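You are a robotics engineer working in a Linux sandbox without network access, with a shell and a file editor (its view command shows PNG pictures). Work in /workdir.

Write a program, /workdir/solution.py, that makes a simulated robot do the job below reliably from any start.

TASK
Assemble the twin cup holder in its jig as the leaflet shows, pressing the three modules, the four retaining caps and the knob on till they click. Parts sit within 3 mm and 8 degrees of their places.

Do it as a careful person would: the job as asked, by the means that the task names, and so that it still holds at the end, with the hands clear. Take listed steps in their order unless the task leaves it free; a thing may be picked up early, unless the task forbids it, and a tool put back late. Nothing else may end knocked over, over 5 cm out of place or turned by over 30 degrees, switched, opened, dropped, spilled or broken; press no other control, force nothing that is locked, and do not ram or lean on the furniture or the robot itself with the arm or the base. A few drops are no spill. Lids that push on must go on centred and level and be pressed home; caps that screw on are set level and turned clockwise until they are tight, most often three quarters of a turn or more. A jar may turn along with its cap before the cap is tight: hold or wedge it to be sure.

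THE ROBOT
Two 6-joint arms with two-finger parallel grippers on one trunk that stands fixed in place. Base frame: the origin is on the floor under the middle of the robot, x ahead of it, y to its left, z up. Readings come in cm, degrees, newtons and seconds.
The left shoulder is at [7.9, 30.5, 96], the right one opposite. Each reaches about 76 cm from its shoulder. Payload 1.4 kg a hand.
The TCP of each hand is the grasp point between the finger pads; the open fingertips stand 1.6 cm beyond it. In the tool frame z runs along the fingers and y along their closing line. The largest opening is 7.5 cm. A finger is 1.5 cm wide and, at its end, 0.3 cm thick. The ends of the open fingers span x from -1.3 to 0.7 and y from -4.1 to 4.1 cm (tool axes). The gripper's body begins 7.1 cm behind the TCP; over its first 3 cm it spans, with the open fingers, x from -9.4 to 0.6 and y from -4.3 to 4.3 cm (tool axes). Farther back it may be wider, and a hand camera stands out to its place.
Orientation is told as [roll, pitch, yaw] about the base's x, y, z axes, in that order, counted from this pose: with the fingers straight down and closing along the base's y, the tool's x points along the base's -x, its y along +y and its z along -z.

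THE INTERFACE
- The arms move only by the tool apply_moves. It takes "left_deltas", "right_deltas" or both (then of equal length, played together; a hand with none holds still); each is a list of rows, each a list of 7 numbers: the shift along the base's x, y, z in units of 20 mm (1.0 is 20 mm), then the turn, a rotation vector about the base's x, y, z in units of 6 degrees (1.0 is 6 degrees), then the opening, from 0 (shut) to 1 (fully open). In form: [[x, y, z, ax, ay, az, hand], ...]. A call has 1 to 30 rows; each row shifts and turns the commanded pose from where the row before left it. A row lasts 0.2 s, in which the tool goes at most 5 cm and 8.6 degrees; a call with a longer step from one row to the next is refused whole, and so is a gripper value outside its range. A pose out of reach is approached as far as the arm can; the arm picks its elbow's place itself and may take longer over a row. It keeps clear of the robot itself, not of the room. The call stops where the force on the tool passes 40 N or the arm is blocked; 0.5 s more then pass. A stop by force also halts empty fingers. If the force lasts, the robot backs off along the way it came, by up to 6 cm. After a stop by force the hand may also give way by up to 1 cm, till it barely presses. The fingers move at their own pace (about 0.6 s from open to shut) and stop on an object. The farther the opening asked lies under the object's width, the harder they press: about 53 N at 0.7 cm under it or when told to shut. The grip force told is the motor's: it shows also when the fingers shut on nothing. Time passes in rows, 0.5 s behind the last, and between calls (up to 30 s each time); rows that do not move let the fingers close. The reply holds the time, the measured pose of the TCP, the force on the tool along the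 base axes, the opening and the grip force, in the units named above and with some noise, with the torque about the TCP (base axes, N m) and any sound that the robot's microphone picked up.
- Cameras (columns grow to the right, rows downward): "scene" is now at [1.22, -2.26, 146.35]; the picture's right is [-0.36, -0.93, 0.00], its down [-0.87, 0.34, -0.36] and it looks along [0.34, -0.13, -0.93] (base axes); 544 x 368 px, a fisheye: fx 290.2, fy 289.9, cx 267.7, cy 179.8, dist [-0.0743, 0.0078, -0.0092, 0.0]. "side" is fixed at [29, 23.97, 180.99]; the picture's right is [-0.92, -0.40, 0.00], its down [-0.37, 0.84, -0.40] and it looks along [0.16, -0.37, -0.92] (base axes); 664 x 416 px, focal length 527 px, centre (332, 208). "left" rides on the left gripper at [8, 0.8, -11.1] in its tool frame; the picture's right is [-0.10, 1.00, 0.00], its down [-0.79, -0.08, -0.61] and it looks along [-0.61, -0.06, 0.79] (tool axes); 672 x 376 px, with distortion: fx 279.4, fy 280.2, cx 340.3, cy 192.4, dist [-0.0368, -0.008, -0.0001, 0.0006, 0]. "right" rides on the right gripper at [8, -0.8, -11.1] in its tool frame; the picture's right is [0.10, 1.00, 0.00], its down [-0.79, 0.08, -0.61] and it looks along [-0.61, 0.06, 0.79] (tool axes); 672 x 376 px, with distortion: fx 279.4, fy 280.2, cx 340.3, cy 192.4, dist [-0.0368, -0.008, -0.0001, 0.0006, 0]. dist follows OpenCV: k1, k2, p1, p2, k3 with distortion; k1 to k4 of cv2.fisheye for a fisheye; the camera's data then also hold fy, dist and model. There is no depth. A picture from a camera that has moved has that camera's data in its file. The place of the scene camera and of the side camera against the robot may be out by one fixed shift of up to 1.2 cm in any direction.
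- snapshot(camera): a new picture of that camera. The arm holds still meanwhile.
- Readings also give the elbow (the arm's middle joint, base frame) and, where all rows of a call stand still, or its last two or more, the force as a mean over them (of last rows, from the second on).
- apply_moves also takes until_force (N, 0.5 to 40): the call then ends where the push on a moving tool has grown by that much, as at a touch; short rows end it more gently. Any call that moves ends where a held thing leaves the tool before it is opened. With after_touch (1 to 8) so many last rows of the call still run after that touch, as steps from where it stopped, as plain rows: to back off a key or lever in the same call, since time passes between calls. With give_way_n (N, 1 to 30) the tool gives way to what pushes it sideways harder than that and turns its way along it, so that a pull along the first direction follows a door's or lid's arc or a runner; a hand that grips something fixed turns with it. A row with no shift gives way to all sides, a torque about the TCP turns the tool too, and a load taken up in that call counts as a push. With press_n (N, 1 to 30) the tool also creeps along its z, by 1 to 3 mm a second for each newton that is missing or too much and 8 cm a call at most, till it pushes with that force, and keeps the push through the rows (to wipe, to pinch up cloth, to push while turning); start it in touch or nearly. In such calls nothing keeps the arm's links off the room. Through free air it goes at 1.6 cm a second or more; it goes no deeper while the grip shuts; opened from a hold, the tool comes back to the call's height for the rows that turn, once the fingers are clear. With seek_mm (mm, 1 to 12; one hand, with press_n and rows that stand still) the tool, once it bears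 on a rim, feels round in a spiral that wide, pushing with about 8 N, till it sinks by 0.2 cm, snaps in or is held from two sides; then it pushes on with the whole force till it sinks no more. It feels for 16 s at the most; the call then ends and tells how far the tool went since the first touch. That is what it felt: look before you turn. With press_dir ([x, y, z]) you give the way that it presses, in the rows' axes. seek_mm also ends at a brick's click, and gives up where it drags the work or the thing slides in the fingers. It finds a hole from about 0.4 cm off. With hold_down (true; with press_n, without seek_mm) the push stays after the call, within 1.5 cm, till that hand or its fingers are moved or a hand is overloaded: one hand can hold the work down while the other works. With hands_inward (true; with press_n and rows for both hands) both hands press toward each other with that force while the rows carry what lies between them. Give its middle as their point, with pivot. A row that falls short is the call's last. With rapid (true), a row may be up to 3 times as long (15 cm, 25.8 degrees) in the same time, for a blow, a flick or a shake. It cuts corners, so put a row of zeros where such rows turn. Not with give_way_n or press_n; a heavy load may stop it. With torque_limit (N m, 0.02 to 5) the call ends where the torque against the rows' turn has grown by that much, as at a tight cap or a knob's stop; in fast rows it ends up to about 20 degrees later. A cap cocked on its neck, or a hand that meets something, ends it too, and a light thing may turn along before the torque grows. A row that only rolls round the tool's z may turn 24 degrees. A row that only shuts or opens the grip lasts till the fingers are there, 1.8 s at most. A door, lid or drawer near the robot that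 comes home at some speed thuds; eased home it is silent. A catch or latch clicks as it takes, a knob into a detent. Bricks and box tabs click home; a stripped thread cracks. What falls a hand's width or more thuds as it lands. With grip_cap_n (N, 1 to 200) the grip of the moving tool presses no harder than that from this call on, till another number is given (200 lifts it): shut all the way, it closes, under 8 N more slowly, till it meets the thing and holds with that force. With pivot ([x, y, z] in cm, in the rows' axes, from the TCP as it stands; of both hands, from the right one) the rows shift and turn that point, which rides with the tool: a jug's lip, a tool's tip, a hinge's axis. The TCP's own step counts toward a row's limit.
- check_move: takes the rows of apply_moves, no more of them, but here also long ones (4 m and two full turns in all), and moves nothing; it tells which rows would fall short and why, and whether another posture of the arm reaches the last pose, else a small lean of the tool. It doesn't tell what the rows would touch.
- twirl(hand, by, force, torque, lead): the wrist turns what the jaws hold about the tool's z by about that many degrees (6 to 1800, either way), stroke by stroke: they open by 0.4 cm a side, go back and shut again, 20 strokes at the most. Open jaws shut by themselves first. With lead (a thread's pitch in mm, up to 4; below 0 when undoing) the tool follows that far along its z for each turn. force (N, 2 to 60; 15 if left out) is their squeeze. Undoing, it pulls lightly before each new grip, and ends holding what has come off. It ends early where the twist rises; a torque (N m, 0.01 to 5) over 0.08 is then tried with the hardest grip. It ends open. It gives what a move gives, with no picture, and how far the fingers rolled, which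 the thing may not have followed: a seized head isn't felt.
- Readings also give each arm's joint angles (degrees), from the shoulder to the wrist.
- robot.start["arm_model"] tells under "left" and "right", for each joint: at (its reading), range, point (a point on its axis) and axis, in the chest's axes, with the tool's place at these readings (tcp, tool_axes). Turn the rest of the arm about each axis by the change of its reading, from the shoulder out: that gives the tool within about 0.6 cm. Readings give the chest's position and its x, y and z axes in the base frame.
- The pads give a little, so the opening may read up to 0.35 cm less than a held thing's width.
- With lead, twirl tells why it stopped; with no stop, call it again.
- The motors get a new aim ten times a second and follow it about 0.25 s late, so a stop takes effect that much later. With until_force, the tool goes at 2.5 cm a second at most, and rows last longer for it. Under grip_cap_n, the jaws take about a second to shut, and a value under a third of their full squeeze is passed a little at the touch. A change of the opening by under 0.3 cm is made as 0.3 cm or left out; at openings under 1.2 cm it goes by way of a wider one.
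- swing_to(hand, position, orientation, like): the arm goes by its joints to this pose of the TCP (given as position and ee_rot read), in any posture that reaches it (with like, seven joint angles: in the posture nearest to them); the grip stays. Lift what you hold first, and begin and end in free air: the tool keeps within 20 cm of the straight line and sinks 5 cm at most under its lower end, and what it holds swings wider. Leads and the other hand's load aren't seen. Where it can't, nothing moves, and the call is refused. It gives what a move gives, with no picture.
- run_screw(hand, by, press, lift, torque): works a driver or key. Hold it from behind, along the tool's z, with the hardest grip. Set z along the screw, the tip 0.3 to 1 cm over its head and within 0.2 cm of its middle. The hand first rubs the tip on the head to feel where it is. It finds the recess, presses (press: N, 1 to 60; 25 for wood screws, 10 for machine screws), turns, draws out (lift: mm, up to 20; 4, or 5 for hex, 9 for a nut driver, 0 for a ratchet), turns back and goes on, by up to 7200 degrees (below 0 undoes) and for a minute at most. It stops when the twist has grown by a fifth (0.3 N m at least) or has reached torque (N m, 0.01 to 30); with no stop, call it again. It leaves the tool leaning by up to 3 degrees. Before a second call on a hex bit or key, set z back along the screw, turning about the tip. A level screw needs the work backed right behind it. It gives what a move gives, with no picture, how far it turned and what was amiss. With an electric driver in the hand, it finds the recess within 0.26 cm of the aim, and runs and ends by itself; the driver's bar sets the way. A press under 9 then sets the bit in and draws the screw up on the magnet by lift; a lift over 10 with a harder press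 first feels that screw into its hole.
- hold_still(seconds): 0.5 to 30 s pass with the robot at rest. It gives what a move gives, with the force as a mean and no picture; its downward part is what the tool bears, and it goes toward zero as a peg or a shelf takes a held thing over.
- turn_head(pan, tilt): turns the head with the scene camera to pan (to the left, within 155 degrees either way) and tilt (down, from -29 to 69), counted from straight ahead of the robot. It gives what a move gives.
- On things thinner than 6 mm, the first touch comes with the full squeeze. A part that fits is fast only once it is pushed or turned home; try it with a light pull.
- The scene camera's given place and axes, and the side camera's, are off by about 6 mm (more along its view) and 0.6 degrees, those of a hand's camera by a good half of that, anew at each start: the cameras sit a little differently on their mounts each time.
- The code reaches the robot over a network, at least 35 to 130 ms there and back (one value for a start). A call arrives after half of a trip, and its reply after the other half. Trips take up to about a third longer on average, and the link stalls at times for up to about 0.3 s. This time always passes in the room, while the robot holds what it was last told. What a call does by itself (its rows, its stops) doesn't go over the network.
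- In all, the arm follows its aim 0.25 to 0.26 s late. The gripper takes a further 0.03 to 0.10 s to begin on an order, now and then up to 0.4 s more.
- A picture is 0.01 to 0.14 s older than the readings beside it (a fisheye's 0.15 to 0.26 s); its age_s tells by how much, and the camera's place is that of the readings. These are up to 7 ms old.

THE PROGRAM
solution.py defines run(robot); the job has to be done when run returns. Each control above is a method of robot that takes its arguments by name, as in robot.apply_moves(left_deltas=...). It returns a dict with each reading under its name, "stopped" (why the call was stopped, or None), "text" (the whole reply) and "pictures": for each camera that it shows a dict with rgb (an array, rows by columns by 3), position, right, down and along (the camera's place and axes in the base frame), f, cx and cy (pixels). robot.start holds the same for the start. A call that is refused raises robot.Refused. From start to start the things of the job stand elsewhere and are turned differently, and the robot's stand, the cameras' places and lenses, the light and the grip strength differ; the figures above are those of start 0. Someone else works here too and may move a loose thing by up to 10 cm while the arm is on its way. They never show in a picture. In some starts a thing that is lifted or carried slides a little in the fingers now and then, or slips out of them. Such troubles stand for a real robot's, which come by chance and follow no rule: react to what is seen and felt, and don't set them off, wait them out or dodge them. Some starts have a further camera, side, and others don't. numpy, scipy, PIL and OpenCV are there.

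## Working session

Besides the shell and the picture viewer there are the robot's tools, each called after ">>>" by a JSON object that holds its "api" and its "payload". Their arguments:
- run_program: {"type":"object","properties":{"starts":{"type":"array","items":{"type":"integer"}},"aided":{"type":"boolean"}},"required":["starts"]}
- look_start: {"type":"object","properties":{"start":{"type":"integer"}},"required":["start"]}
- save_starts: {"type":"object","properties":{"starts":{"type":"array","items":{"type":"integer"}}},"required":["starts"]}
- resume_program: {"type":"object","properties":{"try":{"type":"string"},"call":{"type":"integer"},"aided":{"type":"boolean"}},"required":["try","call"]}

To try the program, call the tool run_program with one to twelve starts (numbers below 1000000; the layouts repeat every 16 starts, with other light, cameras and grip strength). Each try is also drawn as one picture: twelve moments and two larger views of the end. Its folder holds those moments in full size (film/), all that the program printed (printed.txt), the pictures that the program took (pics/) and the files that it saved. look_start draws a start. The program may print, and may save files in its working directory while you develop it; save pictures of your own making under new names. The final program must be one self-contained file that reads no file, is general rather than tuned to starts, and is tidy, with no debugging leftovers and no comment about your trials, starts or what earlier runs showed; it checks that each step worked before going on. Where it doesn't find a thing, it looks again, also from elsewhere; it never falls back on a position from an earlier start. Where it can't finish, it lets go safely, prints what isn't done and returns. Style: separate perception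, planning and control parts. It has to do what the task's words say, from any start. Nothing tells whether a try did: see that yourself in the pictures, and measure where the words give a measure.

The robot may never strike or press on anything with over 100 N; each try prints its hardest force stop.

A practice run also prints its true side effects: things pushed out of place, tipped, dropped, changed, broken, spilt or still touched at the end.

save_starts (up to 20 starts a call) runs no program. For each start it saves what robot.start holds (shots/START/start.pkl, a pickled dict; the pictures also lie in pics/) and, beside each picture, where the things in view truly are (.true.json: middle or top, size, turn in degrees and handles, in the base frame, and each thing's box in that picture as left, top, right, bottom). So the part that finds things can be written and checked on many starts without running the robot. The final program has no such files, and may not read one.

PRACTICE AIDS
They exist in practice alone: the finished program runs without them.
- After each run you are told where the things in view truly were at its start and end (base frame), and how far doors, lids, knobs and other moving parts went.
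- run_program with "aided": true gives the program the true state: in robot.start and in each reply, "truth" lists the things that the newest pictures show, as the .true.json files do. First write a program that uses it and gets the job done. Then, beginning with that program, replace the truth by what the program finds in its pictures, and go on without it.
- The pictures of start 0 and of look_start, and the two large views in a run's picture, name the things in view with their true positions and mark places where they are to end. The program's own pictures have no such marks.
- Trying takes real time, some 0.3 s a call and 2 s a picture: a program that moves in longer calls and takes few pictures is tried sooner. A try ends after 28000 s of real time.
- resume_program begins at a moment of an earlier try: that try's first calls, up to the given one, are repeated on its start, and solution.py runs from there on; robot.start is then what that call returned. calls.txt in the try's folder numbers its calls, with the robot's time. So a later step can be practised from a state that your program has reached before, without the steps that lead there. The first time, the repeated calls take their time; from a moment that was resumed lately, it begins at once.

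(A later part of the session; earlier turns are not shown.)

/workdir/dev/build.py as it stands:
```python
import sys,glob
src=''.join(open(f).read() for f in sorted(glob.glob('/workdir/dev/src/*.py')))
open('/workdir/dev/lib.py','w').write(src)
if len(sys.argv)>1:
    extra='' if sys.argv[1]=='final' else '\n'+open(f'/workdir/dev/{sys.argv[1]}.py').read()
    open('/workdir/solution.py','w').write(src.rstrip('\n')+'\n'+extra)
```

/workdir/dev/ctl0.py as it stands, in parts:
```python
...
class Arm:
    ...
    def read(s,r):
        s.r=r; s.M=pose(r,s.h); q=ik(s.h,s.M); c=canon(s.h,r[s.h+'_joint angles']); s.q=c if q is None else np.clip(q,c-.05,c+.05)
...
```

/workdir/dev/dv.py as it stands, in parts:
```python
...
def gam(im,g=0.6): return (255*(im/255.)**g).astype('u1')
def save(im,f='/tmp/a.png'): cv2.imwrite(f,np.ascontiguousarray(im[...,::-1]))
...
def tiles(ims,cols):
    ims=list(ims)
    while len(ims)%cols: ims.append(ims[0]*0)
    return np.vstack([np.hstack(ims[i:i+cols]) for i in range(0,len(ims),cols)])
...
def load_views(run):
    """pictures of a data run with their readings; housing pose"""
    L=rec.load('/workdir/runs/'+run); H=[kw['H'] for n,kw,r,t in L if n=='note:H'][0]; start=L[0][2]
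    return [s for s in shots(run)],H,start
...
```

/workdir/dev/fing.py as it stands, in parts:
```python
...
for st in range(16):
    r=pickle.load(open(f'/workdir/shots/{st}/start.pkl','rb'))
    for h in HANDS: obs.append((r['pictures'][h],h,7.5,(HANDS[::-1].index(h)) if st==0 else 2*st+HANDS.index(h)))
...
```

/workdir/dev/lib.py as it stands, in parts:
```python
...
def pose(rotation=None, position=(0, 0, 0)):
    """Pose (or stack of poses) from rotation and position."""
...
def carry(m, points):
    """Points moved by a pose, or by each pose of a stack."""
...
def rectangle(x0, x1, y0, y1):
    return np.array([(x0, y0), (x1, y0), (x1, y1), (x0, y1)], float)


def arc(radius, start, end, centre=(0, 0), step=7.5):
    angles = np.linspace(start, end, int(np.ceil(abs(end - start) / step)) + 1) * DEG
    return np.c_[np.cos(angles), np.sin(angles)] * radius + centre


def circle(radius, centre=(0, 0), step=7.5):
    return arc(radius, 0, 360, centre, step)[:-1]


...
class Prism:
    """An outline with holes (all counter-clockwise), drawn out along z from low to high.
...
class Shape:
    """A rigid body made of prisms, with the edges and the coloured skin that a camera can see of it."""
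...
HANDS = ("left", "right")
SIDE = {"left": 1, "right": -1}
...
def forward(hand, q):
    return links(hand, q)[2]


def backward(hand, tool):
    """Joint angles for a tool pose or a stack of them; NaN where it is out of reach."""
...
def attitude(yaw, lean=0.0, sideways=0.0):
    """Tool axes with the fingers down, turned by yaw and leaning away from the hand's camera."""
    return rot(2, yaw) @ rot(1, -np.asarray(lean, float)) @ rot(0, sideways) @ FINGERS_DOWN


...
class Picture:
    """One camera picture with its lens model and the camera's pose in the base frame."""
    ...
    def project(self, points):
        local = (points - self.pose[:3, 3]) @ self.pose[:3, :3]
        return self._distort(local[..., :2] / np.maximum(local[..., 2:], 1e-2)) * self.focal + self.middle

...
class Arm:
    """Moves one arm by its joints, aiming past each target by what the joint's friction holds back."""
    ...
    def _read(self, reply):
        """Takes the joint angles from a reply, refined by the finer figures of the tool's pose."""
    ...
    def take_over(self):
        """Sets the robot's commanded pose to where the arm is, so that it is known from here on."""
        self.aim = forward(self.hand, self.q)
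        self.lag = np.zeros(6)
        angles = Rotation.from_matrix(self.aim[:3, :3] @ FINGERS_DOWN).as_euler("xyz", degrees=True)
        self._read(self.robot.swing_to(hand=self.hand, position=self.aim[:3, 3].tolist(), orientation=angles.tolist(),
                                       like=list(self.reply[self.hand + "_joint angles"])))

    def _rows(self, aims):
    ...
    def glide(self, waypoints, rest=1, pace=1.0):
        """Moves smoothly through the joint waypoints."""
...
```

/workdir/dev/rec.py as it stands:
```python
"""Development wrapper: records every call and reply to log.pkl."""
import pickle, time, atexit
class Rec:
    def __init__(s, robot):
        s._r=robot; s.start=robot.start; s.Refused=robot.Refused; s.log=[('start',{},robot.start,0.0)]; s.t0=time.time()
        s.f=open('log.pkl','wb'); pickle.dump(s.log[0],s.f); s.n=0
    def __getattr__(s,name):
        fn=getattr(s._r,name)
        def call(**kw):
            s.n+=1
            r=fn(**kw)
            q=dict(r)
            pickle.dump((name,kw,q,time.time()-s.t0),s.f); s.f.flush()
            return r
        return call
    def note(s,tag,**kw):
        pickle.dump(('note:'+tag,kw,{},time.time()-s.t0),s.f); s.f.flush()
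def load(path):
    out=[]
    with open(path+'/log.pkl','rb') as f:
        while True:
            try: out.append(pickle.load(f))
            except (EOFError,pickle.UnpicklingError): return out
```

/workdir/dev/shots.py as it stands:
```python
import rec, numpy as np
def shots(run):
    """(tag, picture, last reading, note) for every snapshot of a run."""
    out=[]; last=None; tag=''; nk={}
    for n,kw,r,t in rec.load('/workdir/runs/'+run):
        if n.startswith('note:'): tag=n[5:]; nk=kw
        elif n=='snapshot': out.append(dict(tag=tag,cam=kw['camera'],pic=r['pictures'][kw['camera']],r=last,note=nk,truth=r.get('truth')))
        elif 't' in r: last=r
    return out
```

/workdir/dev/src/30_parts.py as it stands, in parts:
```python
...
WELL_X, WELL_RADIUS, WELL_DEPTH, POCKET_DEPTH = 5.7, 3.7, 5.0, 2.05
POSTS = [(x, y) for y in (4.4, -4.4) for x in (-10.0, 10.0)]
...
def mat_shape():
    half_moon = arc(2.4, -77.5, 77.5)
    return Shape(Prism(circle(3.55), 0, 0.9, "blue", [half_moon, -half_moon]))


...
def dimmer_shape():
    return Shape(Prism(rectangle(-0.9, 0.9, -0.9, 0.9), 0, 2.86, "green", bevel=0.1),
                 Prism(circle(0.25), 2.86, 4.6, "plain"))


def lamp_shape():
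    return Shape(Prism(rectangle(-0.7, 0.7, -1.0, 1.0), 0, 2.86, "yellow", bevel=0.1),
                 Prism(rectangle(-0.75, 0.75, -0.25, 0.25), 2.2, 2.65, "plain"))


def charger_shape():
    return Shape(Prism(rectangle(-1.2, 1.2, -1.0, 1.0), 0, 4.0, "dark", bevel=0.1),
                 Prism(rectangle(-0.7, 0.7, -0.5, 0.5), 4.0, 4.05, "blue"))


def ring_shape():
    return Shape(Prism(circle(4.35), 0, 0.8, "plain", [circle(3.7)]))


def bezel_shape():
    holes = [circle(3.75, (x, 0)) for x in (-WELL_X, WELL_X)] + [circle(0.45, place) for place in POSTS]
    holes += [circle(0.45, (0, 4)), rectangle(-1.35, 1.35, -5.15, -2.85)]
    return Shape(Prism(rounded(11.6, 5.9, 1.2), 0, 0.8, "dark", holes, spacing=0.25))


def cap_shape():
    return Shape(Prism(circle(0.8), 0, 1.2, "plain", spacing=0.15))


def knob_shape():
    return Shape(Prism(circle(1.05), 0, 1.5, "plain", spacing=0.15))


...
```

View /tmp/a.png

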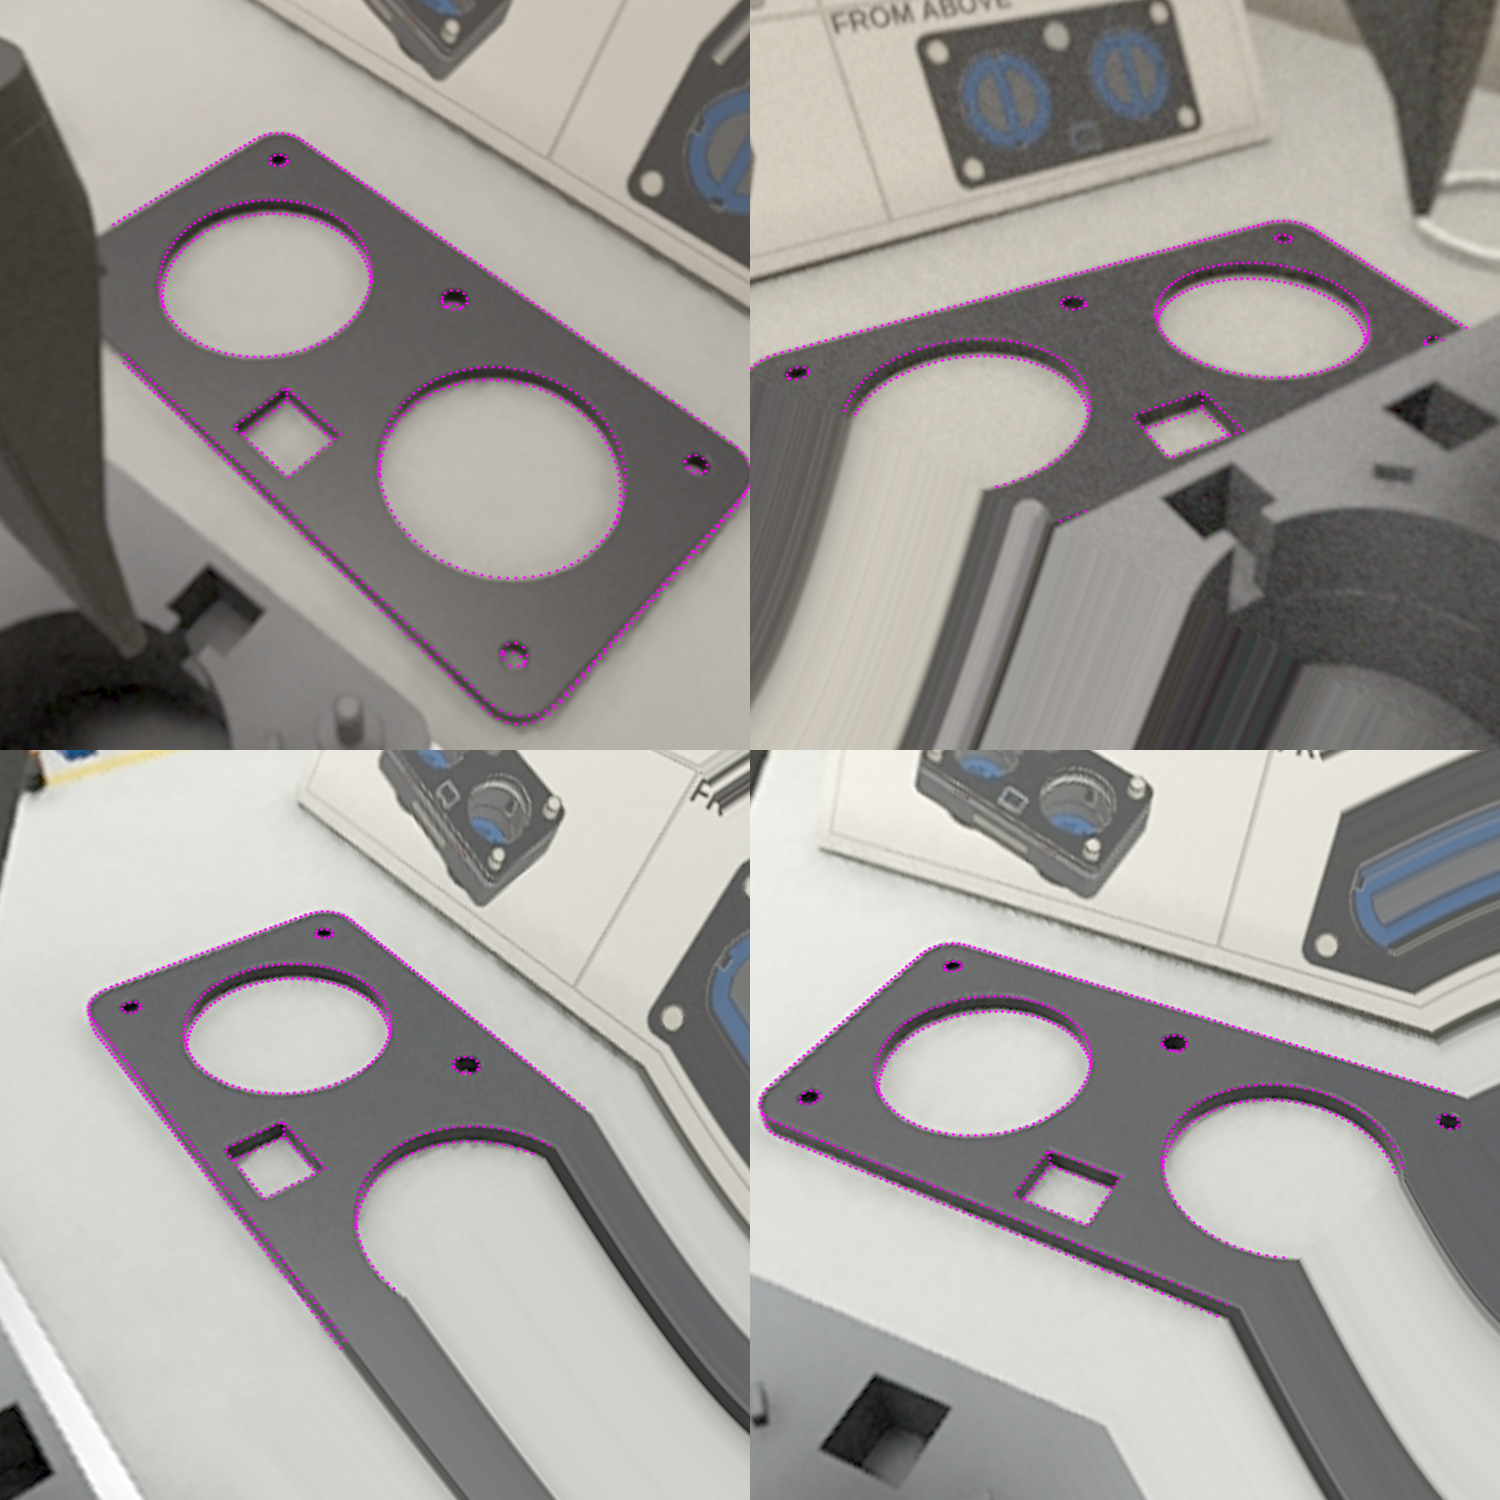

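```bash
cd /workdir/dev && python - <<'E'
import re
s=open('src/30_parts.py').read()
s=s.replace('''    half_moon = arc(2.4, -77.5, 77.5)
    return Shape(Prism(circle(3.55), 0, 0.9, "blue", [half_moon, -half_moon]))''','''    half_moon = arc(2.46, -78, 78)
    return Shape(Prism(circle(3.55), 0, 0.9, "blue", [half_moon, -half_moon], bevel=0.2))''')
s=s.replace('Prism(circle(0.25), 2.86, 4.6, "plain")','Prism(circle(0.29), 2.86, 4.55, "plain")')
s=s.replace('Prism(rectangle(-0.75, 0.75, -0.25, 0.25), 2.2, 2.65, "plain")','Prism(rectangle(-0.71, 0.71, -0.27, 0.27), 2.1, 2.58, "plain")')
s=s.replace('''Prism(rectangle(-0.7, 0.7, -0.5, 0.5), 4.0, 4.05, "blue"))''','''Prism(rectangle(-1.2, 1.2, -1.0, 1.0), 3.95, 4.0, "blue", [rectangle(-0.95, 0.95, -0.75, 0.75)]))''')
s=s.replace('Prism(rectangle(-1.2, 1.2, -1.0, 1.0), 0, 4.0, "dark", bevel=0.1)','Prism(rectangle(-1.2, 1.2, -1.0, 1.0), 0, 3.99, "dark", bevel=0.1)')
s=s.replace('Prism(circle(4.35), 0, 0.8, "plain", [circle(3.7)])','Prism(circle(4.35), 0, 0.8, "plain", [circle(3.75)], bevel=0.1)')
s=s.replace('[circle(3.75, (x, 0)) for x in (-WELL_X, WELL_X)] + [circle(0.45, place) for place in POSTS]','[circle(3.83, (x, 0)) for x in (-WELL_X, WELL_X)] + [circle(0.37, place) for place in POSTS]')
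s=s.replace('rectangle(-1.35, 1.35, -5.15, -2.85)','rectangle(-1.32, 1.32, -5.12, -2.88)')
s=s.replace('Prism(circle(0.8), 0, 1.2, "plain", spacing=0.15)','Prism(circle(0.79), 0, 1.2, "plain", bevel=0.1, spacing=0.15)')
s=s.replace('Prism(circle(1.05), 0, 1.5, "plain", spacing=0.15)','Prism(circle(1.04), 0, 1.5, "plain", bevel=0.1, spacing=0.15)')
open('src/30_parts.py','w').write(s)
E
python build.py
cat > t.py <<'E'
from dv import *
lay=pickle.load(open('lay.pkl','rb')); ims=[]
for st in sorted(lay,key=lambda s:lay[s][0][1,3])[:4]:
    S=pickle.load(open(f'/workdir/shots/{st}/start.pkl','rb')); H=lay[st][0].copy(); H[2,3]=80; p=Picture(S['pictures']['scene']); im=cv2.resize(gam(p.rgb,.7),None,fx=1.5,fy=1.5,interpolation=cv2.INTER_CUBIC)
    for X,z,col in ((35,74,(255,0,0)),(35,0,(255,0,0)),(40,0,(0,255,0)),(45,0,(0,0,255)),(55,0,(255,255,0)),(65,0,(255,0,255))):
        for Y in np.arange(-120,40,6):
            P=carry(H,[X,Y,z-80]); 
            if (P-p.pose[:3,3])@p.pose[:3,2]>0: u=p.project(P)*1.5+.25; cv2.circle(im,(int(u[0]),int(u[1])),1,col,-1)
    cv2.putText(im,f'{st} y{H[1,3]:.0f}',(5,20),0,.6,(255,255,0),1); ims.append(im)
save(tiles(ims,2))
E
python t.py
```

```text
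(no output)
```

View /tmp/a.png

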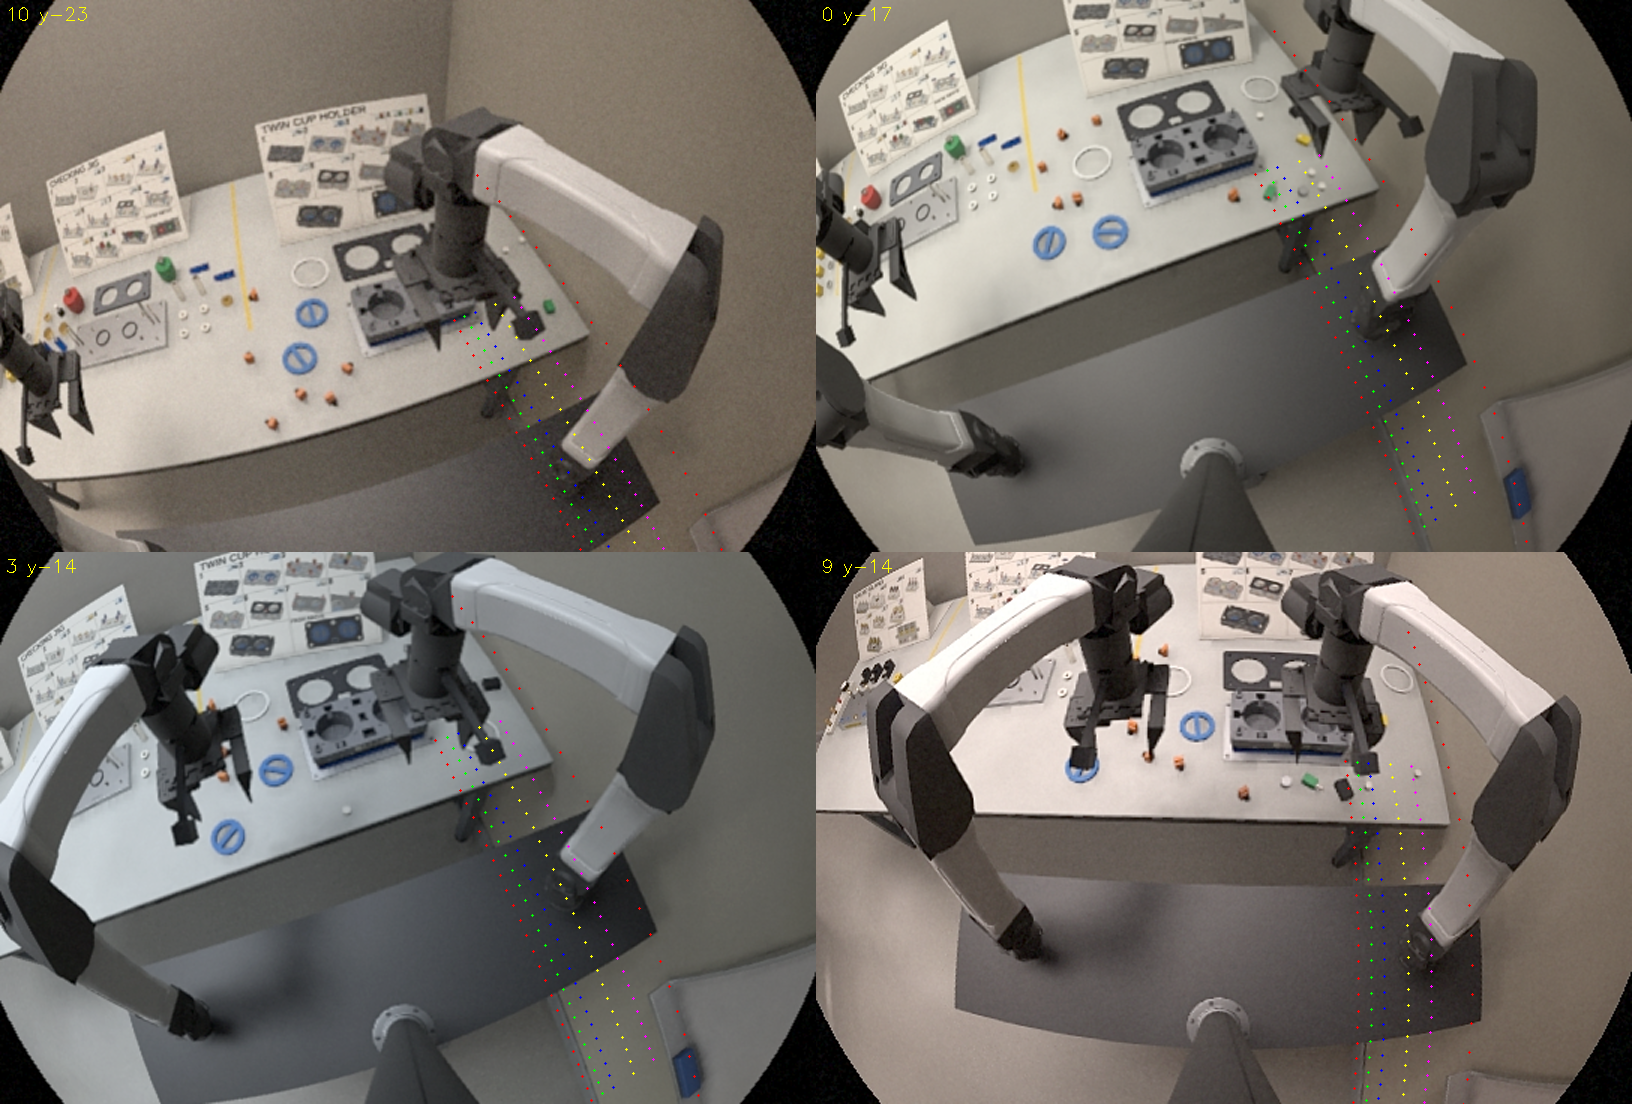

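```bash
cd /workdir/dev && cat > exp_fric.py <<'E'
import sys,time,pickle
def run(robot):
    rng=np.random.default_rng(2); arms={h:Arm(robot,h) for h in HANDS}; L=[]
    for a in arms.values(): a.take_over()
    def both(aims,rest,tag):
        rows={h:a._rows([forward(h,q) for q in aims[h]]+[forward(h,aims[h][-1])]*rest) for h,a in arms.items()}
        q0={h:a.q for h,a in arms.items()}
        r=robot.apply_moves(left_deltas=rows['left'],right_deltas=rows['right'])
        for h,a in arms.items(): a._read(r); L.append((tag,h,q0[h],a0[h],aims[h],a.q,r['t']))
    for k,(x,lean,z) in enumerate(((48,12,88),(62,35,86))):
        home={}
        for h,a in arms.items():
            home[h]=backward(h,pose(attitude(0,lean),(x,(20 if h=='left' else -24),z+1.5))); a.glide([home[h]])
        for n,count in ((1,70),(3,45)):
            for i in range(count):
                a0={h:backward(h,a.aim) for h,a in arms.items()}; aims={}
                for h,a in arms.items():
                    s=np.where(rng.random(6)<1/(1+np.exp((a.q-home[h])*1.5)),1,-1); d=rng.uniform(-.1,1.,6)**2*1.8-.1
                    goal=a.q+s*d+a.DROOP+s*a.FRICTION; first=a.q+a.DROOP+s*a.FRICTION*.8
                    aims[h]=[goal] if n==1 else [first+(goal-first)*t for t in (0,.5,1)]
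                both(aims,1,(k,n))
    pickle.dump(L,open('fric.pkl','wb'))
    for h,a in arms.items(): a.glide([backward(h,pose(attitude(0,0),(30,33*SIDE[h],99)))])
E
python build.py exp_fric
```

```text
(no output)
```

>>> {"api": "run_program", "payload": {"starts": [1,2], "aided": true}}

```text
start 1: the program crashed; ended at 8 s after 6 calls; force stops 0; side effects: none; picture: runs/009_start1/film.png
truly, at the start (base frame, cm): blue well mat middle [52.7, 19.7, 74.4], turned -85.0 degrees; white light ring middle [68.5, 12.0, 74.4], turned -90.0 degrees; blue well mat middle [42.3, 11.9, 74.4], turned 90.0 degrees; white light ring middle [65.6, -27.3, 74.4], turned 68.0 degrees; orange grip finger middle [41.3, -2.7, 75.4], turned -108.0 degrees; orange grip finger middle [35.4, -4.4, 75.4], turned -163.0 degrees; orange grip finger middle [75.5, 7.9, 75.4], turned -80.0 degrees; orange grip finger middle [69.3, 23.7, 75.4], turned 29.0 degrees; orange grip finger middle [35.2, 23.7, 75.4], turned 108.0 degrees; orange grip finger middle [60.9, 25.9, 75.4], turned -124.0 degrees; black trim bezel middle [66.3, -7.3, 74.4], turned -96.0 degrees; black charger module middle [37.8, -21.5, 75.0], turned -143.0 degrees; yellow lamp module middle [41.8, -7.8, 74.7], turned -59.0 degrees; green dimmer module middle [49.6, -25.7, 74.9], turned 59.0 degrees; silver dimmer knob middle [52.4, -37.9, 74.7], turned -86.0 degrees; white retaining cap middle [44.6, -26.1, 74.6], turned 121.0 degrees
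truly, at the end (base frame, cm): blue well mat middle [52.7, 19.7, 74.4], turned -85.0 degrees; white light ring middle [68.5, 12.0, 74.4], turned -90.0 degrees; blue well mat middle [42.3, 11.9, 74.4], turned 90.0 degrees; white light ring middle [65.6, -27.3, 74.4], turned 68.0 degrees; orange grip finger middle [41.3, -2.7, 75.4], turned -108.0 degrees; orange grip finger middle [35.4, -4.4, 75.4], turned -163.0 degrees; orange grip finger middle [75.5, 7.9, 75.4], turned -80.0 degrees; orange grip finger middle [69.3, 23.7, 75.4], turned 29.0 degrees; orange grip finger middle [35.2, 23.7, 75.4], turned 108.0 degrees; orange grip finger middle [60.9, 25.9, 75.4], turned -124.0 degrees; black trim bezel middle [66.3, -7.3, 74.4], turned -96.0 degrees; black charger module middle [37.8, -21.5, 75.0], turned -143.0 degrees; yellow lamp module middle [41.8, -7.8, 74.7], turned -59.0 degrees; green dimmer module middle [49.6, -25.7, 74.9], turned 59.0 degrees; silver dimmer knob middle [52.4, -37.9, 74.7], turned -86.0 degrees; white retaining cap middle [44.6, -26.1, 74.6], turned 121.0 degrees
Traceback (most recent call last):
  File "solution.py", line 1156, in run
    both(aims,1,(k,n))
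    ~~~~^^^^^^^^^^^^^^
  File "solution.py", line 1143, in both
    r=robot.apply_moves(left_deltas=rows['left'],right_deltas=rows['right'])
Refused: give rows for one hand, or as many for the one as for the other

start 2: the program crashed; ended at 44 s after 43 calls; force stops 0; side effects: none; picture: runs/009_start2/film.png
truly, at the start (base frame, cm): blue well mat middle [54.7, 15.4, 74.4], turned 34.0 degrees; white light ring middle [55.9, 28.0, 74.4], turned 153.0 degrees; blue well mat middle [35.1, 17.3, 74.4], turned -4.0 degrees; white light ring middle [68.0, -25.7, 74.4], turned -137.0 degrees; orange grip finger middle [40.5, -3.7, 75.4], turned 103.0 degrees; orange grip finger middle [46.5, 7.7, 75.4], turned -63.0 degrees; orange grip finger middle [40.0, 10.3, 75.4], turned 68.0 degrees; orange grip finger middle [70.6, 25.8, 75.4], turned 95.0 degrees; orange grip finger middle [44.9, 12.1, 75.4], turned 101.0 degrees; orange grip finger middle [47.0, 20.0, 75.4], turned 103.0 degrees; black trim bezel middle [69.9, -5.5, 74.4], turned -92.0 degrees; black charger module middle [41.6, -37.4, 75.0], turned 168.0 degrees; yellow lamp module middle [59.0, -38.1, 74.7], turned -146.0 degrees; green dimmer module middle [56.0, -30.3, 74.9], turned -59.0 degrees; silver dimmer knob middle [47.7, -37.0, 74.7], turned -10.0 degrees; white retaining cap middle [39.8, -9.2, 74.6], turned 55.0 degrees
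truly, at the end (base frame, cm): blue well mat middle [54.7, 15.4, 74.4], turned 34.0 degrees; white light ring middle [55.9, 28.0, 74.4], turned 153.0 degrees; blue well mat middle [35.1, 17.3, 74.4], turned -4.0 degrees; white light ring middle [68.0, -25.7, 74.4], turned -137.0 degrees; orange grip finger middle [40.5, -3.7, 75.4], turned 103.0 degrees; orange grip finger middle [46.5, 7.7, 75.4], turned -63.0 degrees; orange grip finger middle [40.0, 10.3, 75.4], turned 68.0 degrees; orange grip finger middle [70.6, 25.8, 75.4], turned 95.0 degrees; orange grip finger middle [44.9, 12.1, 75.4], turned 101.0 degrees; orange grip finger middle [47.0, 20.0, 75.4], turned 103.0 degrees; black trim bezel middle [69.9, -5.5, 74.4], turned -92.0 degrees; black charger module middle [41.6, -37.4, 75.0], turned 168.0 degrees; yellow lamp module middle [59.0, -38.1, 74.7], turned -146.0 degrees; green dimmer module middle [56.0, -30.3, 74.9], turned -59.0 degrees; silver dimmer knob middle [47.7, -37.0, 74.7], turned -10.0 degrees; white retaining cap middle [39.8, -9.2, 74.6], turned 55.0 degrees
Traceback (most recent call last):
  File "solution.py", line 1156, in run
    both(aims,1,(k,n))
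    ~~~~^^^^^^^^^^^^^^
  File "solution.py", line 1143, in both
    r=robot.apply_moves(left_deltas=rows['left'],right_deltas=rows['right'])
Refused: give rows for one hand, or as many for the one as for the other
```

```bash
cd /workdir/dev && python - <<'E'
s=open('exp_fric.py').read()
s=s.replace("        q0={h:a.q","        n=max(map(len,rows.values())); rows={h:r+[[0]*6+[1.]]*(n-len(r)) for h,r in rows.items()}\n        q0={h:a.q")
open('exp_fric.py','w').write(s)
E
python build.py exp_fric
```

```text
(no output)
```

>>> {"api": "run_program", "payload": {"starts": [2], "aided": true}}

```text
start 2: the program ran to its end; ended at 279 s after 238 calls; force stops 0; side effects: none; picture: runs/010_start2/film.png
truly, at the start (base frame, cm): blue well mat middle [54.7, 15.4, 74.4], turned 34.0 degrees; white light ring middle [55.9, 28.0, 74.4], turned 153.0 degrees; blue well mat middle [35.1, 17.3, 74.4], turned -4.0 degrees; white light ring middle [68.0, -25.7, 74.4], turned -137.0 degrees; orange grip finger middle [40.5, -3.7, 75.4], turned 103.0 degrees; orange grip finger middle [46.5, 7.7, 75.4], turned -63.0 degrees; orange grip finger middle [40.0, 10.3, 75.4], turned 68.0 degrees; orange grip finger middle [70.6, 25.8, 75.4], turned 95.0 degrees; orange grip finger middle [44.9, 12.1, 75.4], turned 101.0 degrees; orange grip finger middle [47.0, 20.0, 75.4], turned 103.0 degrees; black trim bezel middle [69.9, -5.5, 74.4], turned -92.0 degrees; black charger module middle [41.6, -37.4, 75.0], turned 168.0 degrees; yellow lamp module middle [59.0, -38.1, 74.7], turned -146.0 degrees; green dimmer module middle [56.0, -30.3, 74.9], turned -59.0 degrees; silver dimmer knob middle [47.7, -37.0, 74.7], turned -10.0 degrees; white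 retaining cap middle [39.8, -9.2, 74.6], turned 55.0 degrees
truly, at the end (base frame, cm): blue well mat middle [54.7, 15.4, 74.4], turned 34.0 degrees; white light ring middle [55.9, 28.0, 74.4], turned 153.0 degrees; blue well mat middle [35.1, 17.3, 74.4], turned -4.0 degrees; white light ring middle [68.0, -25.7, 74.4], turned -137.0 degrees; orange grip finger middle [40.5, -3.7, 75.4], turned 103.0 degrees; orange grip finger middle [46.5, 7.7, 75.4], turned -63.0 degrees; orange grip finger middle [40.0, 10.3, 75.4], turned 68.0 degrees; orange grip finger middle [70.6, 25.8, 75.4], turned 95.0 degrees; orange grip finger middle [44.9, 12.1, 75.4], turned 101.0 degrees; orange grip finger middle [47.0, 20.0, 75.4], turned 103.0 degrees; black trim bezel middle [69.9, -5.5, 74.4], turned -92.0 degrees; black charger module middle [41.6, -37.4, 75.0], turned 168.0 degrees; yellow lamp module middle [59.0, -38.1, 74.7], turned -146.0 degrees; green dimmer module middle [56.0, -30.3, 74.9], turned -59.0 degrees; silver dimmer knob middle [47.7, -37.0, 74.7], turned -10.0 degrees; white retaining cap middle [39.8, -9.2, 74.6], turned 55.0 degrees
```

```bash
cd /workdir/dev && python -c "import matplotlib; print(matplotlib.__version__)"; cat >> dv.py <<'E'
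def plot(series,xr,yr,size=(260,240),title=''):
    """series: list of (x,y,colour[,line])"""
    w,h=size; im=np.full((h,w,3),255,'u1'); X=lambda x:(np.asarray(x)-xr[0])/(xr[1]-xr[0])*w; Y=lambda y:h-(np.asarray(y)-yr[0])/(yr[1]-yr[0])*h
    for r,f,vert in ((xr,X,1),(yr,Y,0)):
        st=10**np.floor(np.log10((r[1]-r[0])/2.5)); st*=5 if (r[1]-r[0])/st>20 else 2 if (r[1]-r[0])/st>10 else 1
        for v in np.arange(np.ceil(r[0]/st)*st,r[1],st):
            c=int(f(v)); col=(120,)*3 if abs(v)<1e-9 else (220,)*3
            cv2.line(im,(c,0),(c,h),col) if vert else cv2.line(im,(0,c),(w,c),col)
            cv2.putText(im,f'{v:.3g}' if abs(v)>1e-9 else '0',(c+1,h-3) if vert else (1,c-1),0,.3,(0,0,0),1,cv2.LINE_AA)
    for s in series:
        P=np.c_[X(s[0]),Y(s[1])].clip(-1000,3000)
        if len(s)>3: cv2.polylines(im,[np.int32(P*8)],False,s[2],1,cv2.LINE_AA,3)
        for p in P: cv2.circle(im,(int(p[0]*8),int(p[1]*8)),14,s[2],-1,cv2.LINE_AA,3)
    cv2.putText(im,title,(25,12),0,.42,(0,0,0),1,cv2.LINE_AA); cv2.rectangle(im,(0,0),(w-1,h-1),(0,0,0)); return im
E
cat > t.py <<'E'
from dv import *
L=pickle.load(open('/workdir/runs/010_start2/fric.pkl','rb')); ims=[]
for h in HANDS:
  for k in (0,1):
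    for j in range(6):
        S=[]
        for n,col in ((1,(255,0,0)),(3,(0,0,255))):
            R=[l for l in L if l[1]==h and l[0]==(k,n)]
            S.append(([l[4][-1][j]-l[2][j] for l in R],[l[4][-1][j]-l[5][j] for l in R],col))
        r=3.6 if j==1 else 2.8
        ims.append(plot(S,(-r,r),(-r*.7,r*.7),title=f'{h} p{k} j{j+1}: lag vs aim-q0'))
save(tiles(ims,6))
E
python t.py
```

```text
Traceback (most recent call last):
  File "<string>", line 1, in <module>
    import matplotlib; print(matplotlib.__version__)
    ^^^^^^^^^^^^^^^^^
ModuleNotFoundError: No module named 'matplotlib'
```

View /tmp/a.png

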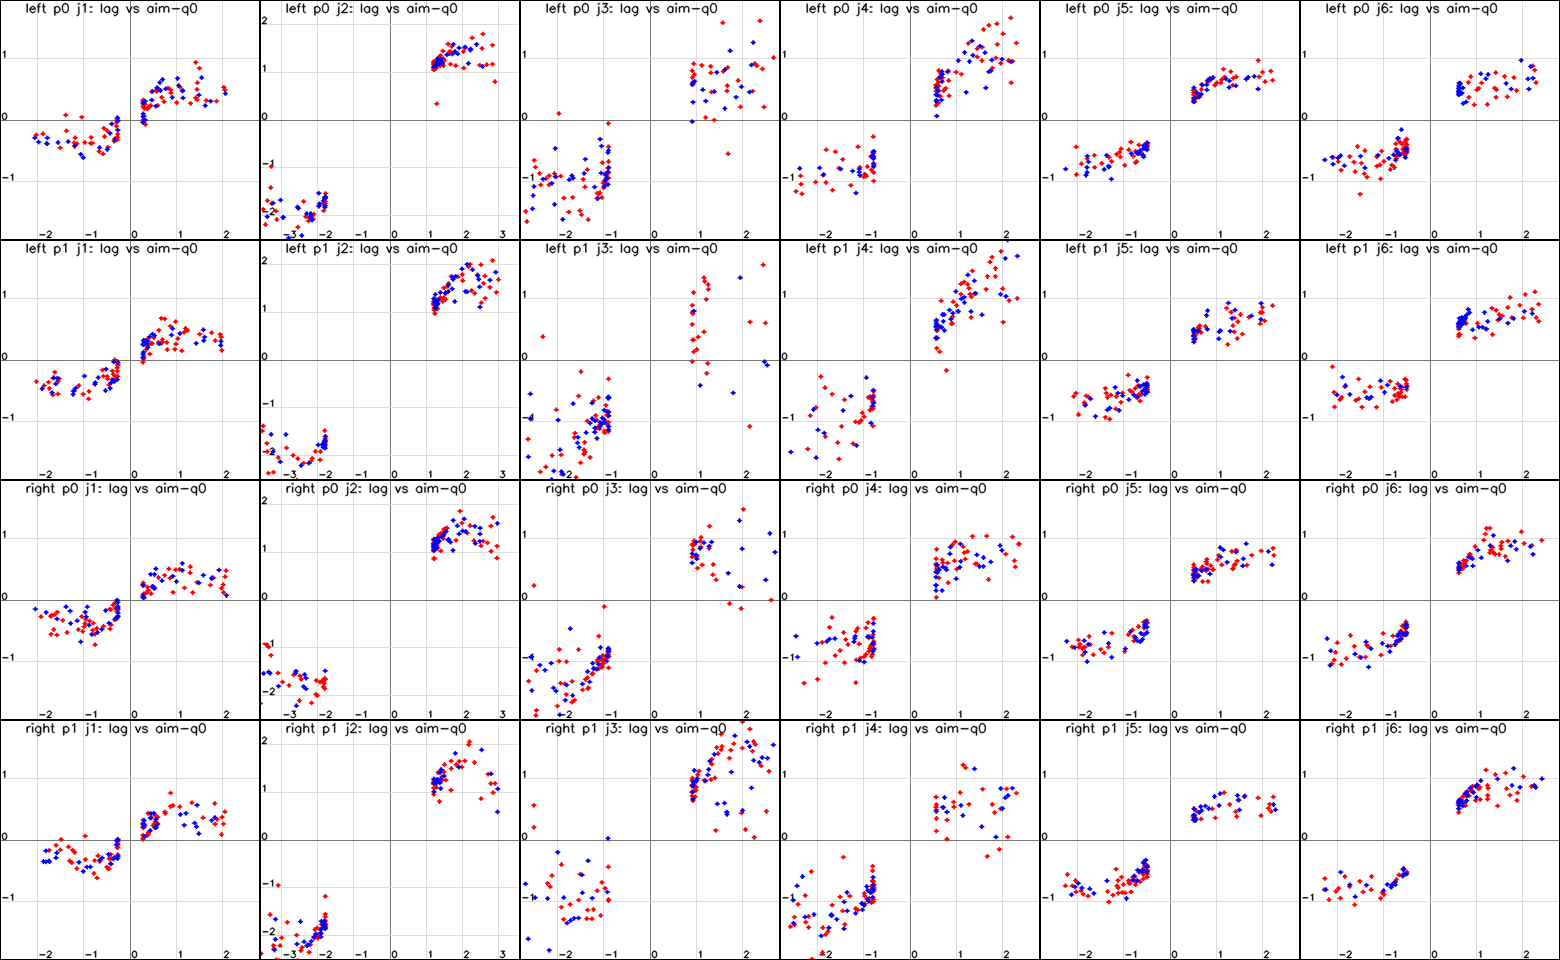

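```bash
cd /workdir/dev && cat > t.py <<'E'
from dv import *
L=pickle.load(open('/workdir/runs/010_start2/fric.pkl','rb'))
for h in HANDS:
  for k in (0,1):
    R=[l for l in L if l[1]==h and l[0][0]==k]
    q0=np.array([l[2] for l in R]); a0=np.array([l[3] for l in R]); a1=np.array([l[4][-1] for l in R]); q1=np.array([l[5] for l in R])
    s=np.sign(a1-q0-Arm.DROOP); lag=a1-q1; print(h,k,'drift of q',q1[:10].mean(0),q1[-10:].mean(0))
    for j in range(6):
        base=np.c_[np.ones(len(s)),s[:,j],np.clip(np.abs(a1-q0-Arm.DROOP)[:,j]-Arm.FRICTION[j],-1,.5)*s[:,j]]
        out=[]
        for extra in (None,a1-a0,q1-q0,np.c_[a1-a0,q1-q0][:,[i for i in range(12) if i!=j+6]],np.c_[a0-q0,a1-a0]):
            if extra is not None and extra.shape[1]==6 and np.allclose(extra,q1-q0): extra=np.delete(extra,j,1)
            A=base if extra is None else np.c_[base,extra]; c=np.linalg.lstsq(A,lag[:,j],rcond=None)[0]; out.append((np.std(lag[:,j]-A@c),c))
        print('  j',j+1,np.array([o[0] for o in out]),out[1][1])
E
python t.py
```

```text
left 0 drift of q [-13.19  37.03  75.37  56.95   2.63  13.24] [-13.9   35.71  76.21  56.18   2.36  13.22]
  j 1 [0.15 0.13 0.15 0.12 0.12] [ 0.03  0.29  0.79 -0.2   0.   -0.01  0.   -0.02 -0.01]
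  j 2 [0.21 0.2  0.21 0.19 0.19] [-0.28  1.51  0.46  0.   -0.03 -0.01  0.01 -0.    0.  ]
  j 3 [0.36 0.34 0.35 0.32 0.33] [-0.18  0.71  0.42  0.02 -0.03 -0.01 -0.02  0.04  0.02]
  j 4 [0.24 0.23 0.23 0.22 0.22] [ 0.01  0.63  0.72 -0.01  0.03 -0.    0.01 -0.02 -0.01]
  j 5 [0.1  0.09 0.09 0.09 0.08] [-0.    0.48  0.53 -0.   -0.01  0.    0.01 -0.03 -0.  ]
  j 6 [0.14 0.14 0.14 0.13 0.13] [-0.01  0.49  0.36  0.03 -0.01  0.01  0.01 -0.01 -0.  ]
left 1 drift of q [-11.57  47.92  63.06  33.42   5.95  10.31] [-11.76  49.33  64.15  32.44   6.96   9.06]
  j 1 [0.12 0.1  0.12 0.1  0.1 ] [-0.01  0.28  0.68 -0.14 -0.   -0.01  0.01 -0.01  0.01]
  j 2 [0.23 0.22 0.22 0.2  0.2 ] [-0.25  1.54  0.78 -0.02 -0.02 -0.02  0.01  0.04  0.01]
  j 3 [0.51 0.46 0.5  0.44 0.44] [-0.25  0.77  0.85 -0.06 -0.09 -0.09 -0.05  0.02 -0.04]
  j 4 [0.3  0.27 0.29 0.25 0.26] [-0.01  0.64  0.87 -0.02  0.04 -0.01  0.03  0.03  0.03]
  j 5 [0.13 0.12 0.13 0.12 0.12] [-0.    0.45  0.3  -0.01  0.    0.01 -0.    0.05 -0.02]
  j 6 [0.13 0.13 0.13 0.12 0.12] [ 0.09  0.53  0.21  0.01 -0.   -0.    0.    0.02  0.01]
right 0 drift of q [ 7.68 32.98 80.57 54.78 -2.29 -8.93] [ 7.67 33.59 78.25 55.69 -1.36 -7.61]
  j 1 [0.14 0.12 0.13 0.11 0.11] [ 0.01  0.27  0.59 -0.15  0.    0.01  0.01 -0.02 -0.01]
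  j 2 [0.22 0.21 0.22 0.2  0.19] [-0.21  1.48  0.35  0.01 -0.05  0.01  0.   -0.    0.01]
  j 3 [0.34 0.34 0.34 0.31 0.31] [-0.16  0.88  0.39  0.01  0.   -0.04 -0.01 -0.02 -0.02]
  j 4 [0.21 0.21 0.2  0.19 0.2 ] [-0.06  0.59  0.32 -0.    0.    0.01  0.01 -0.    0.01]
  j 5 [0.1  0.1  0.1  0.09 0.09] [-0.02  0.48  0.53 -0.01  0.   -0.   -0.   -0.01 -0.02]
  j 6 [0.11 0.1  0.1  0.1  0.1 ] [ 0.03  0.57  0.63 -0.   -0.01 -0.   -0.    0.01 -0.  ]
right 1 drift of q [ 6.78 44.94 68.02 31.95 -3.42 -5.98] [ 5.28 46.13 66.7  31.45 -4.18 -5.35]
  j 1 [0.14 0.11 0.14 0.11 0.11] [ 0.03  0.32  0.65 -0.22 -0.01  0.    0.   -0.02  0.  ]
  j 2 [0.26 0.24 0.26 0.22 0.22] [-0.31  1.59  0.74  0.01 -0.07  0.01  0.    0.   -0.  ]
  j 3 [0.43 0.39 0.42 0.38 0.35] [ 0.08  0.95  0.81 -0.01 -0.02 -0.15 -0.04 -0.   -0.03]
  j 4 [0.29 0.29 0.28 0.28 0.27] [-0.28  0.6   0.56 -0.01 -0.01  0.01  0.03 -0.01 -0.01]
  j 5 [0.1  0.1  0.1  0.09 0.09] [-0.05  0.5   0.55 -0.    0.01  0.    0.   -0.05 -0.  ]
  j 6 [0.11 0.1  0.11 0.1  0.1 ] [ 0.04  0.64  0.53  0.   -0.   -0.   -0.    0.01 -0.03]
```

```bash
cd /workdir/dev && cat > t.py <<'E'
from dv import *
L=pickle.load(open('/workdir/runs/010_start2/fric.pkl','rb')); ims=[]
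for h in HANDS:
  for k in (0,1):
    R=[l for l in L if l[1]==h and l[0][0]==k]
    q0=np.array([l[2] for l in R]); a0=np.array([l[3] for l in R]); a1=np.array([l[4][-1] for l in R]); q1=np.array([l[5] for l in R])
    s=np.sign(a1-q0-Arm.DROOP); lag=a1-q1; res=[]
    for j in range(6):
        A=np.c_[np.ones(len(s)),s[:,j],np.clip(np.abs(a1-q0-Arm.DROOP)[:,j]-Arm.FRICTION[j],-1,.5)*s[:,j]]; res.append(lag[:,j]-A@np.linalg.lstsq(A,lag[:,j],rcond=None)[0])
    res=np.array(res); C=np.corrcoef(res); print(h,k,'corr 23 24 34 15 16 56',C[1,2].round(2),C[1,3].round(2),C[2,3].round(2),C[0,4].round(2),C[0,5].round(2),C[4,5].round(2),'auto',[round(np.corrcoef(r[1:],r[:-1])[0,1],2) for r in res])
    if k==1:
        for j in (2,3,4):
            t=np.arange(40); ims.append(plot([(t,a1[:40,j],(255,0,0),1),(t,q1[:40,j],(0,0,255),1)],(0,40),(q1[:40,j].mean()-3.5,q1[:40,j].mean()+3.5),(750,300),f'{h} j{j+1} aim red, q blue'))
save(tiles([ims[i] for i in (0,3,1,4,2,5)],2))
E
python t.py
```

```text
left 0 corr 23 24 34 15 16 56 -0.54 0.21 -0.47 -0.2 -0.47 0.22 auto [np.float64(0.1), np.float64(0.18), np.float64(0.25), np.float64(0.27), np.float64(0.11), np.float64(0.19)]
left 1 corr 23 24 34 15 16 56 -0.39 0.42 -0.44 -0.31 -0.31 0.34 auto [np.float64(0.18), np.float64(0.25), np.float64(0.23), np.float64(0.09), np.float64(0.06), np.float64(0.12)]
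right 0 corr 23 24 34 15 16 56 -0.39 0.38 -0.65 -0.25 -0.36 0.15 auto [np.float64(0.11), np.float64(0.11), np.float64(0.21), np.float64(0.25), np.float64(-0.19), np.float64(0.07)]
right 1 corr 23 24 34 15 16 56 -0.46 0.37 -0.43 -0.28 -0.2 0.16 auto [np.float64(0.19), np.float64(0.35), np.float64(0.31), np.float64(0.27), np.float64(0.04), np.float64(0.25)]
```

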